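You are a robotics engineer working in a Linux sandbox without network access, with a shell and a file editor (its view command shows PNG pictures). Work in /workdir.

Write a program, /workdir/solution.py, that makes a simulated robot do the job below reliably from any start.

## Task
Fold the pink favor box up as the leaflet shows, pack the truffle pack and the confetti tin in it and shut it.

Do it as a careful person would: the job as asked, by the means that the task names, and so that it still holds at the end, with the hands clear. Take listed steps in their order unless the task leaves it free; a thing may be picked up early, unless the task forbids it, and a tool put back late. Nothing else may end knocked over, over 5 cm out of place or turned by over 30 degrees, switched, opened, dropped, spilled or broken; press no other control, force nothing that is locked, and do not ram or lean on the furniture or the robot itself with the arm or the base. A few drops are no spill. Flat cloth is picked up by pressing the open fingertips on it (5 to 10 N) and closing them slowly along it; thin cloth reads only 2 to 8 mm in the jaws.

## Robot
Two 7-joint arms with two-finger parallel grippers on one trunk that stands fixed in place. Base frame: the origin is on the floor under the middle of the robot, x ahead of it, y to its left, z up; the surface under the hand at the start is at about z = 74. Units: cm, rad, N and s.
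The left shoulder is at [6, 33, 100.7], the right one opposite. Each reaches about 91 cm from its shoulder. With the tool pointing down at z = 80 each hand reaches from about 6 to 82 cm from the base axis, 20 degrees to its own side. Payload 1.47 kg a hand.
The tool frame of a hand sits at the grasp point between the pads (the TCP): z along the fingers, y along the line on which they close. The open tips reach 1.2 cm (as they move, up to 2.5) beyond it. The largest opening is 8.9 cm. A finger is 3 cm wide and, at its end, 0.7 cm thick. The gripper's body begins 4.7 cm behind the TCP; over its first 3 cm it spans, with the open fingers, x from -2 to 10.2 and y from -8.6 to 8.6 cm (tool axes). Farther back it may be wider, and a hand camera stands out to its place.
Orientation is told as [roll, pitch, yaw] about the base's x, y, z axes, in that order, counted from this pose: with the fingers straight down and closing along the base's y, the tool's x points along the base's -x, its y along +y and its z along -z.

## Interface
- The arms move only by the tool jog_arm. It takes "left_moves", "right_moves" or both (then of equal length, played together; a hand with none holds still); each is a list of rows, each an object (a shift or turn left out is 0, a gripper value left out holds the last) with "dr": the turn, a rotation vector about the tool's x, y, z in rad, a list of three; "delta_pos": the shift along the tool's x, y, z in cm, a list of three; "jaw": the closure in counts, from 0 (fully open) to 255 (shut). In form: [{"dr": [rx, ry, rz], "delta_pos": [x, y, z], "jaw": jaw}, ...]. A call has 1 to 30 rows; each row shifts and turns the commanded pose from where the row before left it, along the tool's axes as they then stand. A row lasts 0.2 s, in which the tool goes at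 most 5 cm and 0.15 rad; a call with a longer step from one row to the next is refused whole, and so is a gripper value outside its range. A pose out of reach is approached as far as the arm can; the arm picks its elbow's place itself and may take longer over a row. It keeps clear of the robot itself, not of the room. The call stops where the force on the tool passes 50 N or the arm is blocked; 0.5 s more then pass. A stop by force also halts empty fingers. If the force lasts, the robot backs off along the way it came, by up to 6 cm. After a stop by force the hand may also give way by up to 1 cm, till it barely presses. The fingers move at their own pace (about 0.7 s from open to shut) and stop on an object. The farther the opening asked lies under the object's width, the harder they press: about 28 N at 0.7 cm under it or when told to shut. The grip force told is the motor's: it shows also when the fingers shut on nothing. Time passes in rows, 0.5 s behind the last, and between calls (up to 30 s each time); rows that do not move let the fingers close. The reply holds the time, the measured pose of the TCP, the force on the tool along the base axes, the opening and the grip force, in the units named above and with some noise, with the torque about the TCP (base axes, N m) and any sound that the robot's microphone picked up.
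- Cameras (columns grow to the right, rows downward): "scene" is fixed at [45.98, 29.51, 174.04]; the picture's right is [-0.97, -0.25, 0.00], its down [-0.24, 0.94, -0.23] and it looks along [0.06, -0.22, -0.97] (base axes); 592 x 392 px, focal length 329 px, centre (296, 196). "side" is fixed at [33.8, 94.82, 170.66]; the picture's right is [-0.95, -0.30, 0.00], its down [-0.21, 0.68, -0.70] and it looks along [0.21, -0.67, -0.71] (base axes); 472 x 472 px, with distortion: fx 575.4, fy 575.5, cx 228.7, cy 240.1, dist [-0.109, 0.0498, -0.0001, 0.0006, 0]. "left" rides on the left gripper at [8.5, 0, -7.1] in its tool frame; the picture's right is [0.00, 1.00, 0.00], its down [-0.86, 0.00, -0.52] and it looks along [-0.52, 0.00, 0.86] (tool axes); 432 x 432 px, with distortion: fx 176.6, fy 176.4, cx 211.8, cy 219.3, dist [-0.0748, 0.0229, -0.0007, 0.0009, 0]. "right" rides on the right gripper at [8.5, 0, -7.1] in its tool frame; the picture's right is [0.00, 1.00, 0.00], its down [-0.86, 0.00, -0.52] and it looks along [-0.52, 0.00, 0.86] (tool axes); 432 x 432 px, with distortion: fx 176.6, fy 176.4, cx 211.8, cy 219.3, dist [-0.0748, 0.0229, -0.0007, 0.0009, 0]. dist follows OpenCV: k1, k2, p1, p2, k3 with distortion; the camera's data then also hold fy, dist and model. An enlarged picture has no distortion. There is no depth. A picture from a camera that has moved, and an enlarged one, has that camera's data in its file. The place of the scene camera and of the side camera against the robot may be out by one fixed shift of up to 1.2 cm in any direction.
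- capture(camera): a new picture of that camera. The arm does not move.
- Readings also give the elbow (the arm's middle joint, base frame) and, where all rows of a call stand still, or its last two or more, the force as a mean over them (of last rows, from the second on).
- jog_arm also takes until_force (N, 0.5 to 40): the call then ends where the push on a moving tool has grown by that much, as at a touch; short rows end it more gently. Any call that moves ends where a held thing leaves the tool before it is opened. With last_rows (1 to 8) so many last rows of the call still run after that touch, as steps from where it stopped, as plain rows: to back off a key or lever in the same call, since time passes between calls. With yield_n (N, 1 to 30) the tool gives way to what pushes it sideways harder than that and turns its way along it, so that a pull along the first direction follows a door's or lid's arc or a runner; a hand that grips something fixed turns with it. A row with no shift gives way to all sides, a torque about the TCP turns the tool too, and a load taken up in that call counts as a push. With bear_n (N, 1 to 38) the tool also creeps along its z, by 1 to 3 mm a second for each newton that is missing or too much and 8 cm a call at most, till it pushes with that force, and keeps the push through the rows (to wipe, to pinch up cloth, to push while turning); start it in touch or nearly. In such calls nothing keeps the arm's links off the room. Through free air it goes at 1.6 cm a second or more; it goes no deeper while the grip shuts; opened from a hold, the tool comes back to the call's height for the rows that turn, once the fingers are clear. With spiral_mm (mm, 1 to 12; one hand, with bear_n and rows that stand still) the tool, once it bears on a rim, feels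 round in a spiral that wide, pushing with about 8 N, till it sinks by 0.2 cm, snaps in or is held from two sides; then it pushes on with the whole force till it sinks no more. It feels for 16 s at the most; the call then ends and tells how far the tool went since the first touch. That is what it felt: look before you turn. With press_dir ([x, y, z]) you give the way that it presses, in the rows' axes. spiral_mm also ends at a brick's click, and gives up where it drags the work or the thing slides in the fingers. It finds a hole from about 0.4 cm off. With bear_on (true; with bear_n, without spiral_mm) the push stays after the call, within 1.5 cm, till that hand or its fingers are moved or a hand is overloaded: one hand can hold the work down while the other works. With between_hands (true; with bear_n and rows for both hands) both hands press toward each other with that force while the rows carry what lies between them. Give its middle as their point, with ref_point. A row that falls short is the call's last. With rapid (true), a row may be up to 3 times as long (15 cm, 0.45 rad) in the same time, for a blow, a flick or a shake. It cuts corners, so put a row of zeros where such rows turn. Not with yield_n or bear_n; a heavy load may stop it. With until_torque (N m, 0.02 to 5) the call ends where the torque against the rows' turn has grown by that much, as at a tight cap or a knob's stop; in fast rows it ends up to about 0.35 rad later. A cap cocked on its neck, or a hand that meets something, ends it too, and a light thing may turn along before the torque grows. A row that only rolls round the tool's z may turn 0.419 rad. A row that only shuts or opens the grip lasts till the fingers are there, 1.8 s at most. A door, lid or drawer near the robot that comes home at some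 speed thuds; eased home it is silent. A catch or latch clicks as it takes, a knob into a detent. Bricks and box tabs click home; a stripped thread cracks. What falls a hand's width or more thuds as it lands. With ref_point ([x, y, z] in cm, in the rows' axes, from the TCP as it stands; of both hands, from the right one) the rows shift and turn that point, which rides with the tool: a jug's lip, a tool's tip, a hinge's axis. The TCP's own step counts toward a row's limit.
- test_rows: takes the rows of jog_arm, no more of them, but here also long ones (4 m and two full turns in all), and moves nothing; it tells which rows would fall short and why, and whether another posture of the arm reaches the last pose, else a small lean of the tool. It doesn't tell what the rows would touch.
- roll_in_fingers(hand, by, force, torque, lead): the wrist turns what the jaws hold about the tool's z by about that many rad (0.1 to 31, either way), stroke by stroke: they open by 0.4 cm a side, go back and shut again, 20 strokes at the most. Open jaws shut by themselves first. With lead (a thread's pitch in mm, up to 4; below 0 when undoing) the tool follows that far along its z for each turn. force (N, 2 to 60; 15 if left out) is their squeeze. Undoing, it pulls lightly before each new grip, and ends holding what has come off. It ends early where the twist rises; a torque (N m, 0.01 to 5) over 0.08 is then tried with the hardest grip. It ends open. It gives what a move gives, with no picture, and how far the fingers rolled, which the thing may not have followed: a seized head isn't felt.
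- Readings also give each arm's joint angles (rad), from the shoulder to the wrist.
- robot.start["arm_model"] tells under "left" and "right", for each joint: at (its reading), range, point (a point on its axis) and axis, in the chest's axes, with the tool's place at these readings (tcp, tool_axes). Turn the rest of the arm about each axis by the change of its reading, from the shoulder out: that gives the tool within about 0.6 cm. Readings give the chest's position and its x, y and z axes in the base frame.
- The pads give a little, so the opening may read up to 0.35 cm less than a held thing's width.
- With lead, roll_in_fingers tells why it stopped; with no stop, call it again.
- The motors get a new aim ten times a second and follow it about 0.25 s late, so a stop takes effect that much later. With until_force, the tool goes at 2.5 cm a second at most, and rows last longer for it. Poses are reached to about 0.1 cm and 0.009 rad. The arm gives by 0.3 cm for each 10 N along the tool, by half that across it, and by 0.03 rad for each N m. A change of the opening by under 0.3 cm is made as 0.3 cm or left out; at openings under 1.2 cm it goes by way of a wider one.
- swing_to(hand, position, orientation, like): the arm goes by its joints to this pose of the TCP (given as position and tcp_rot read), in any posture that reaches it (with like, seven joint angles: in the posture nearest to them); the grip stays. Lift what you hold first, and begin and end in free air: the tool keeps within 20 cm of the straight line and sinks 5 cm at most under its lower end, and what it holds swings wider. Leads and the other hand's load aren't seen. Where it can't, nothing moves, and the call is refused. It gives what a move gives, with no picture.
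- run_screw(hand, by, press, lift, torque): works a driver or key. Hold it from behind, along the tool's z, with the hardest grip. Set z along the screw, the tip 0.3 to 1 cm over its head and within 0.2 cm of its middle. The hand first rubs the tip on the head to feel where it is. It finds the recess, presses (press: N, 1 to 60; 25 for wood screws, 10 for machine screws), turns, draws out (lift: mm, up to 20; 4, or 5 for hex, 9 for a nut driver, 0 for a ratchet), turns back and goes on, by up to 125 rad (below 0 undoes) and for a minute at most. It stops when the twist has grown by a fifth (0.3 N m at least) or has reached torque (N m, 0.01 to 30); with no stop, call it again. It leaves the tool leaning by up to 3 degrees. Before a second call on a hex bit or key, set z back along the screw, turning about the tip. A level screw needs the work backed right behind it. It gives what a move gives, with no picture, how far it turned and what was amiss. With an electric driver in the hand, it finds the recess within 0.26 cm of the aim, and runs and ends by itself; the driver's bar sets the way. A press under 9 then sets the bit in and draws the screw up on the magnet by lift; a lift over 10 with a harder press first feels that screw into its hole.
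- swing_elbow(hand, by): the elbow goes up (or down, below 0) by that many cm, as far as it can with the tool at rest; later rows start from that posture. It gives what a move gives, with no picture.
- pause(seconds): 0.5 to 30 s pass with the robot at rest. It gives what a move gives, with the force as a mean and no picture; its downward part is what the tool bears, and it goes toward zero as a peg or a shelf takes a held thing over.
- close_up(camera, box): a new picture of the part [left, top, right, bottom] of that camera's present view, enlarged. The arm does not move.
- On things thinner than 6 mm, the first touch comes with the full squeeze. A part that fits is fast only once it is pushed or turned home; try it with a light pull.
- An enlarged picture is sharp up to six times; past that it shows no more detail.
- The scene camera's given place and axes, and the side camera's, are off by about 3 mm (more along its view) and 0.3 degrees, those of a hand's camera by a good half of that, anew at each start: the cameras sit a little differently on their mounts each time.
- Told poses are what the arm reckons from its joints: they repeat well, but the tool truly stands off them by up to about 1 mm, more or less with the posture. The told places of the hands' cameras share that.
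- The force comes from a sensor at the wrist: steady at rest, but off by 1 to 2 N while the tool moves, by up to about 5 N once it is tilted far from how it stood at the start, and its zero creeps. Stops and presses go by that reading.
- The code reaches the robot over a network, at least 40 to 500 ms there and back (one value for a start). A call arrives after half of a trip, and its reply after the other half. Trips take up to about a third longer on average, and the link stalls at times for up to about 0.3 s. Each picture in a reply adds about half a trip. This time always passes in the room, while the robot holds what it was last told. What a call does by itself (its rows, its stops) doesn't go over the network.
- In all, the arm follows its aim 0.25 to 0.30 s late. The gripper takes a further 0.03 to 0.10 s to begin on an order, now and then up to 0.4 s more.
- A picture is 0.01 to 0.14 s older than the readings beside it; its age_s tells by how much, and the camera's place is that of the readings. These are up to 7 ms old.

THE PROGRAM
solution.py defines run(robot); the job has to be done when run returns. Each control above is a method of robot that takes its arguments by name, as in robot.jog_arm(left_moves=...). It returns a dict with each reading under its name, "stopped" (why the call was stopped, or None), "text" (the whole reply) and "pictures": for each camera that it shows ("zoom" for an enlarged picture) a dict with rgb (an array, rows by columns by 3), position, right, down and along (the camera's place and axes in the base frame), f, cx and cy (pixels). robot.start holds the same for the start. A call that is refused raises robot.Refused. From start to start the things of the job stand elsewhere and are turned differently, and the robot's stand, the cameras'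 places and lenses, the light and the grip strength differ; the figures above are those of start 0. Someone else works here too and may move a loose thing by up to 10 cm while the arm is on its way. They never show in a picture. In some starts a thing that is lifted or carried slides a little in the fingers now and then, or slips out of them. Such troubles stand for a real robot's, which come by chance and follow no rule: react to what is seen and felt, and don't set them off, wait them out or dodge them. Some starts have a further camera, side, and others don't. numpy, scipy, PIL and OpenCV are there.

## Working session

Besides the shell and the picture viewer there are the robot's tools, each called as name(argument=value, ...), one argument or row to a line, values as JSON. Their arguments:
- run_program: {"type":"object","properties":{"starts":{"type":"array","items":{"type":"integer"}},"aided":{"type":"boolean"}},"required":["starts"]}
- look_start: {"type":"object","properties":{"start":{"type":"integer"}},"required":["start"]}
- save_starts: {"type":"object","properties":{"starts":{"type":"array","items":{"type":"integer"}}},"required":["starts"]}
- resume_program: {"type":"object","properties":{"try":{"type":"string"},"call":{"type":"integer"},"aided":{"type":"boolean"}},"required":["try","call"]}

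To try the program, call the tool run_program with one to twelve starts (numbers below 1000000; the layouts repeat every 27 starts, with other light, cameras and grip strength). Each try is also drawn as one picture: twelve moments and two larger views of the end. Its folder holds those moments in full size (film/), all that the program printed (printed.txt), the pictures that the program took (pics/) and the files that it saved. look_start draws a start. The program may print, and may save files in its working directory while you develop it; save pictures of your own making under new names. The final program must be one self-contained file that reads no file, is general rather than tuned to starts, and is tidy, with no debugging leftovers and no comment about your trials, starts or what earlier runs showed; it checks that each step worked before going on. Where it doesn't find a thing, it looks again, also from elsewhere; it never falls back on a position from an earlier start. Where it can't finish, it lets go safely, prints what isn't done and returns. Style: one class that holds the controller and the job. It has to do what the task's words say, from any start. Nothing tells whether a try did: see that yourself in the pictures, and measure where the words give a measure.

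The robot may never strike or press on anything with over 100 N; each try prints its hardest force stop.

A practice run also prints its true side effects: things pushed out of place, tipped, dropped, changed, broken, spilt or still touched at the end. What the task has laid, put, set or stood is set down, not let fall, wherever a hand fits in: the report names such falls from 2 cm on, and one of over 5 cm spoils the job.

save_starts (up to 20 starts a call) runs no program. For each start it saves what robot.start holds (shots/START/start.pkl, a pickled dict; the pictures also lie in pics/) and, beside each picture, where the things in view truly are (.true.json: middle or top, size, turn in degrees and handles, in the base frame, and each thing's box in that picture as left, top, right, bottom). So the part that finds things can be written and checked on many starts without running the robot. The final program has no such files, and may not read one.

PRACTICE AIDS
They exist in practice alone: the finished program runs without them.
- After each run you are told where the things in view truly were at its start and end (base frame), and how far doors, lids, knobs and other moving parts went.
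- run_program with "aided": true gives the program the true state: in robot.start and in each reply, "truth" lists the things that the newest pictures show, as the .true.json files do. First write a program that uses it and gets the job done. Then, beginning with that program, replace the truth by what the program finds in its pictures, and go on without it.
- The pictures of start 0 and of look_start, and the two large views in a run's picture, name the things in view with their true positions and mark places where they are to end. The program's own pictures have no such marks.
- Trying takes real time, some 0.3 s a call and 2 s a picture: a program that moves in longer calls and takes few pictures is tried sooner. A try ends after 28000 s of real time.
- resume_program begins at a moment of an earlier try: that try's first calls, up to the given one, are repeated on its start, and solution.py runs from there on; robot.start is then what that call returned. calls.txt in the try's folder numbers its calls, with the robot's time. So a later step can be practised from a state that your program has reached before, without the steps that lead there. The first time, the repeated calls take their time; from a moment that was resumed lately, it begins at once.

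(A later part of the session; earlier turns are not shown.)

View /workdir/tmp/a.png

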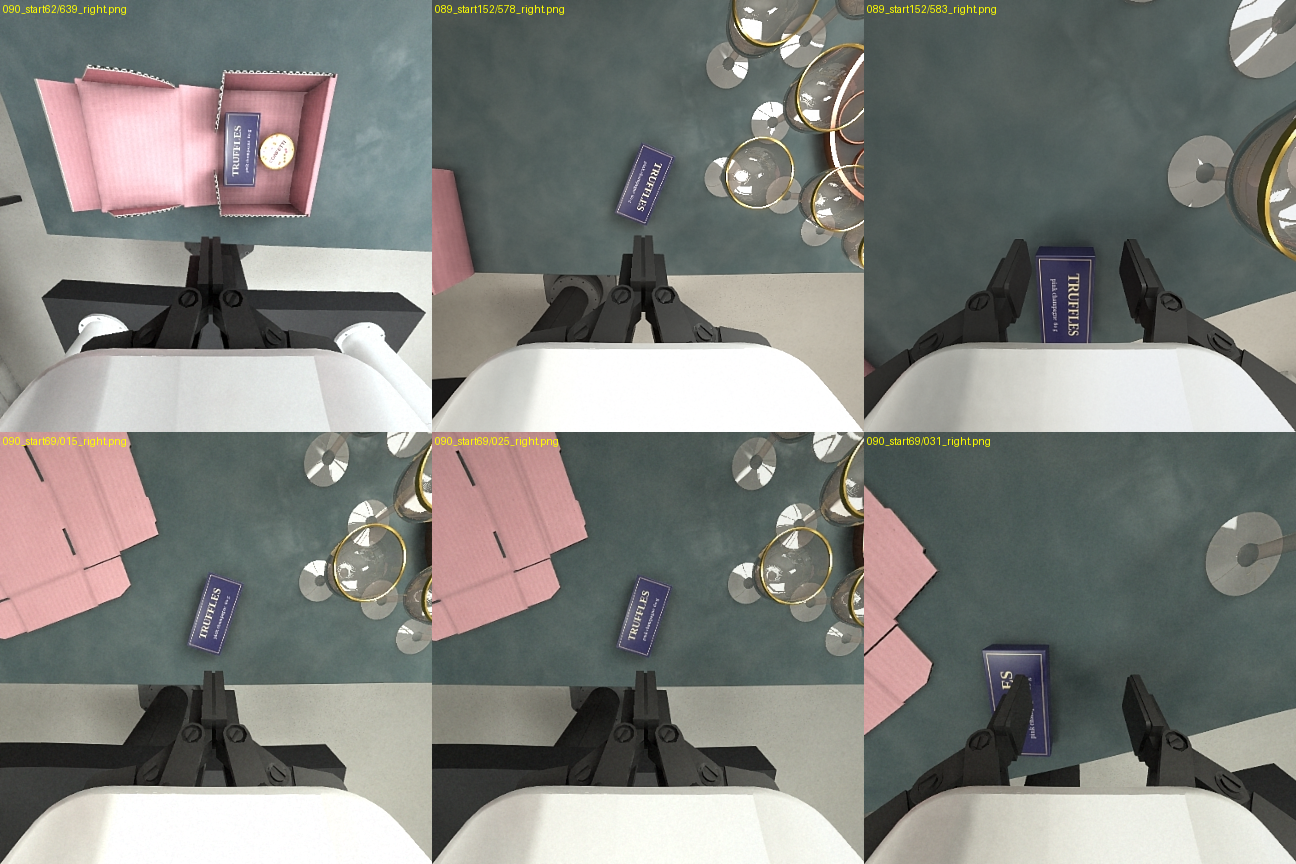

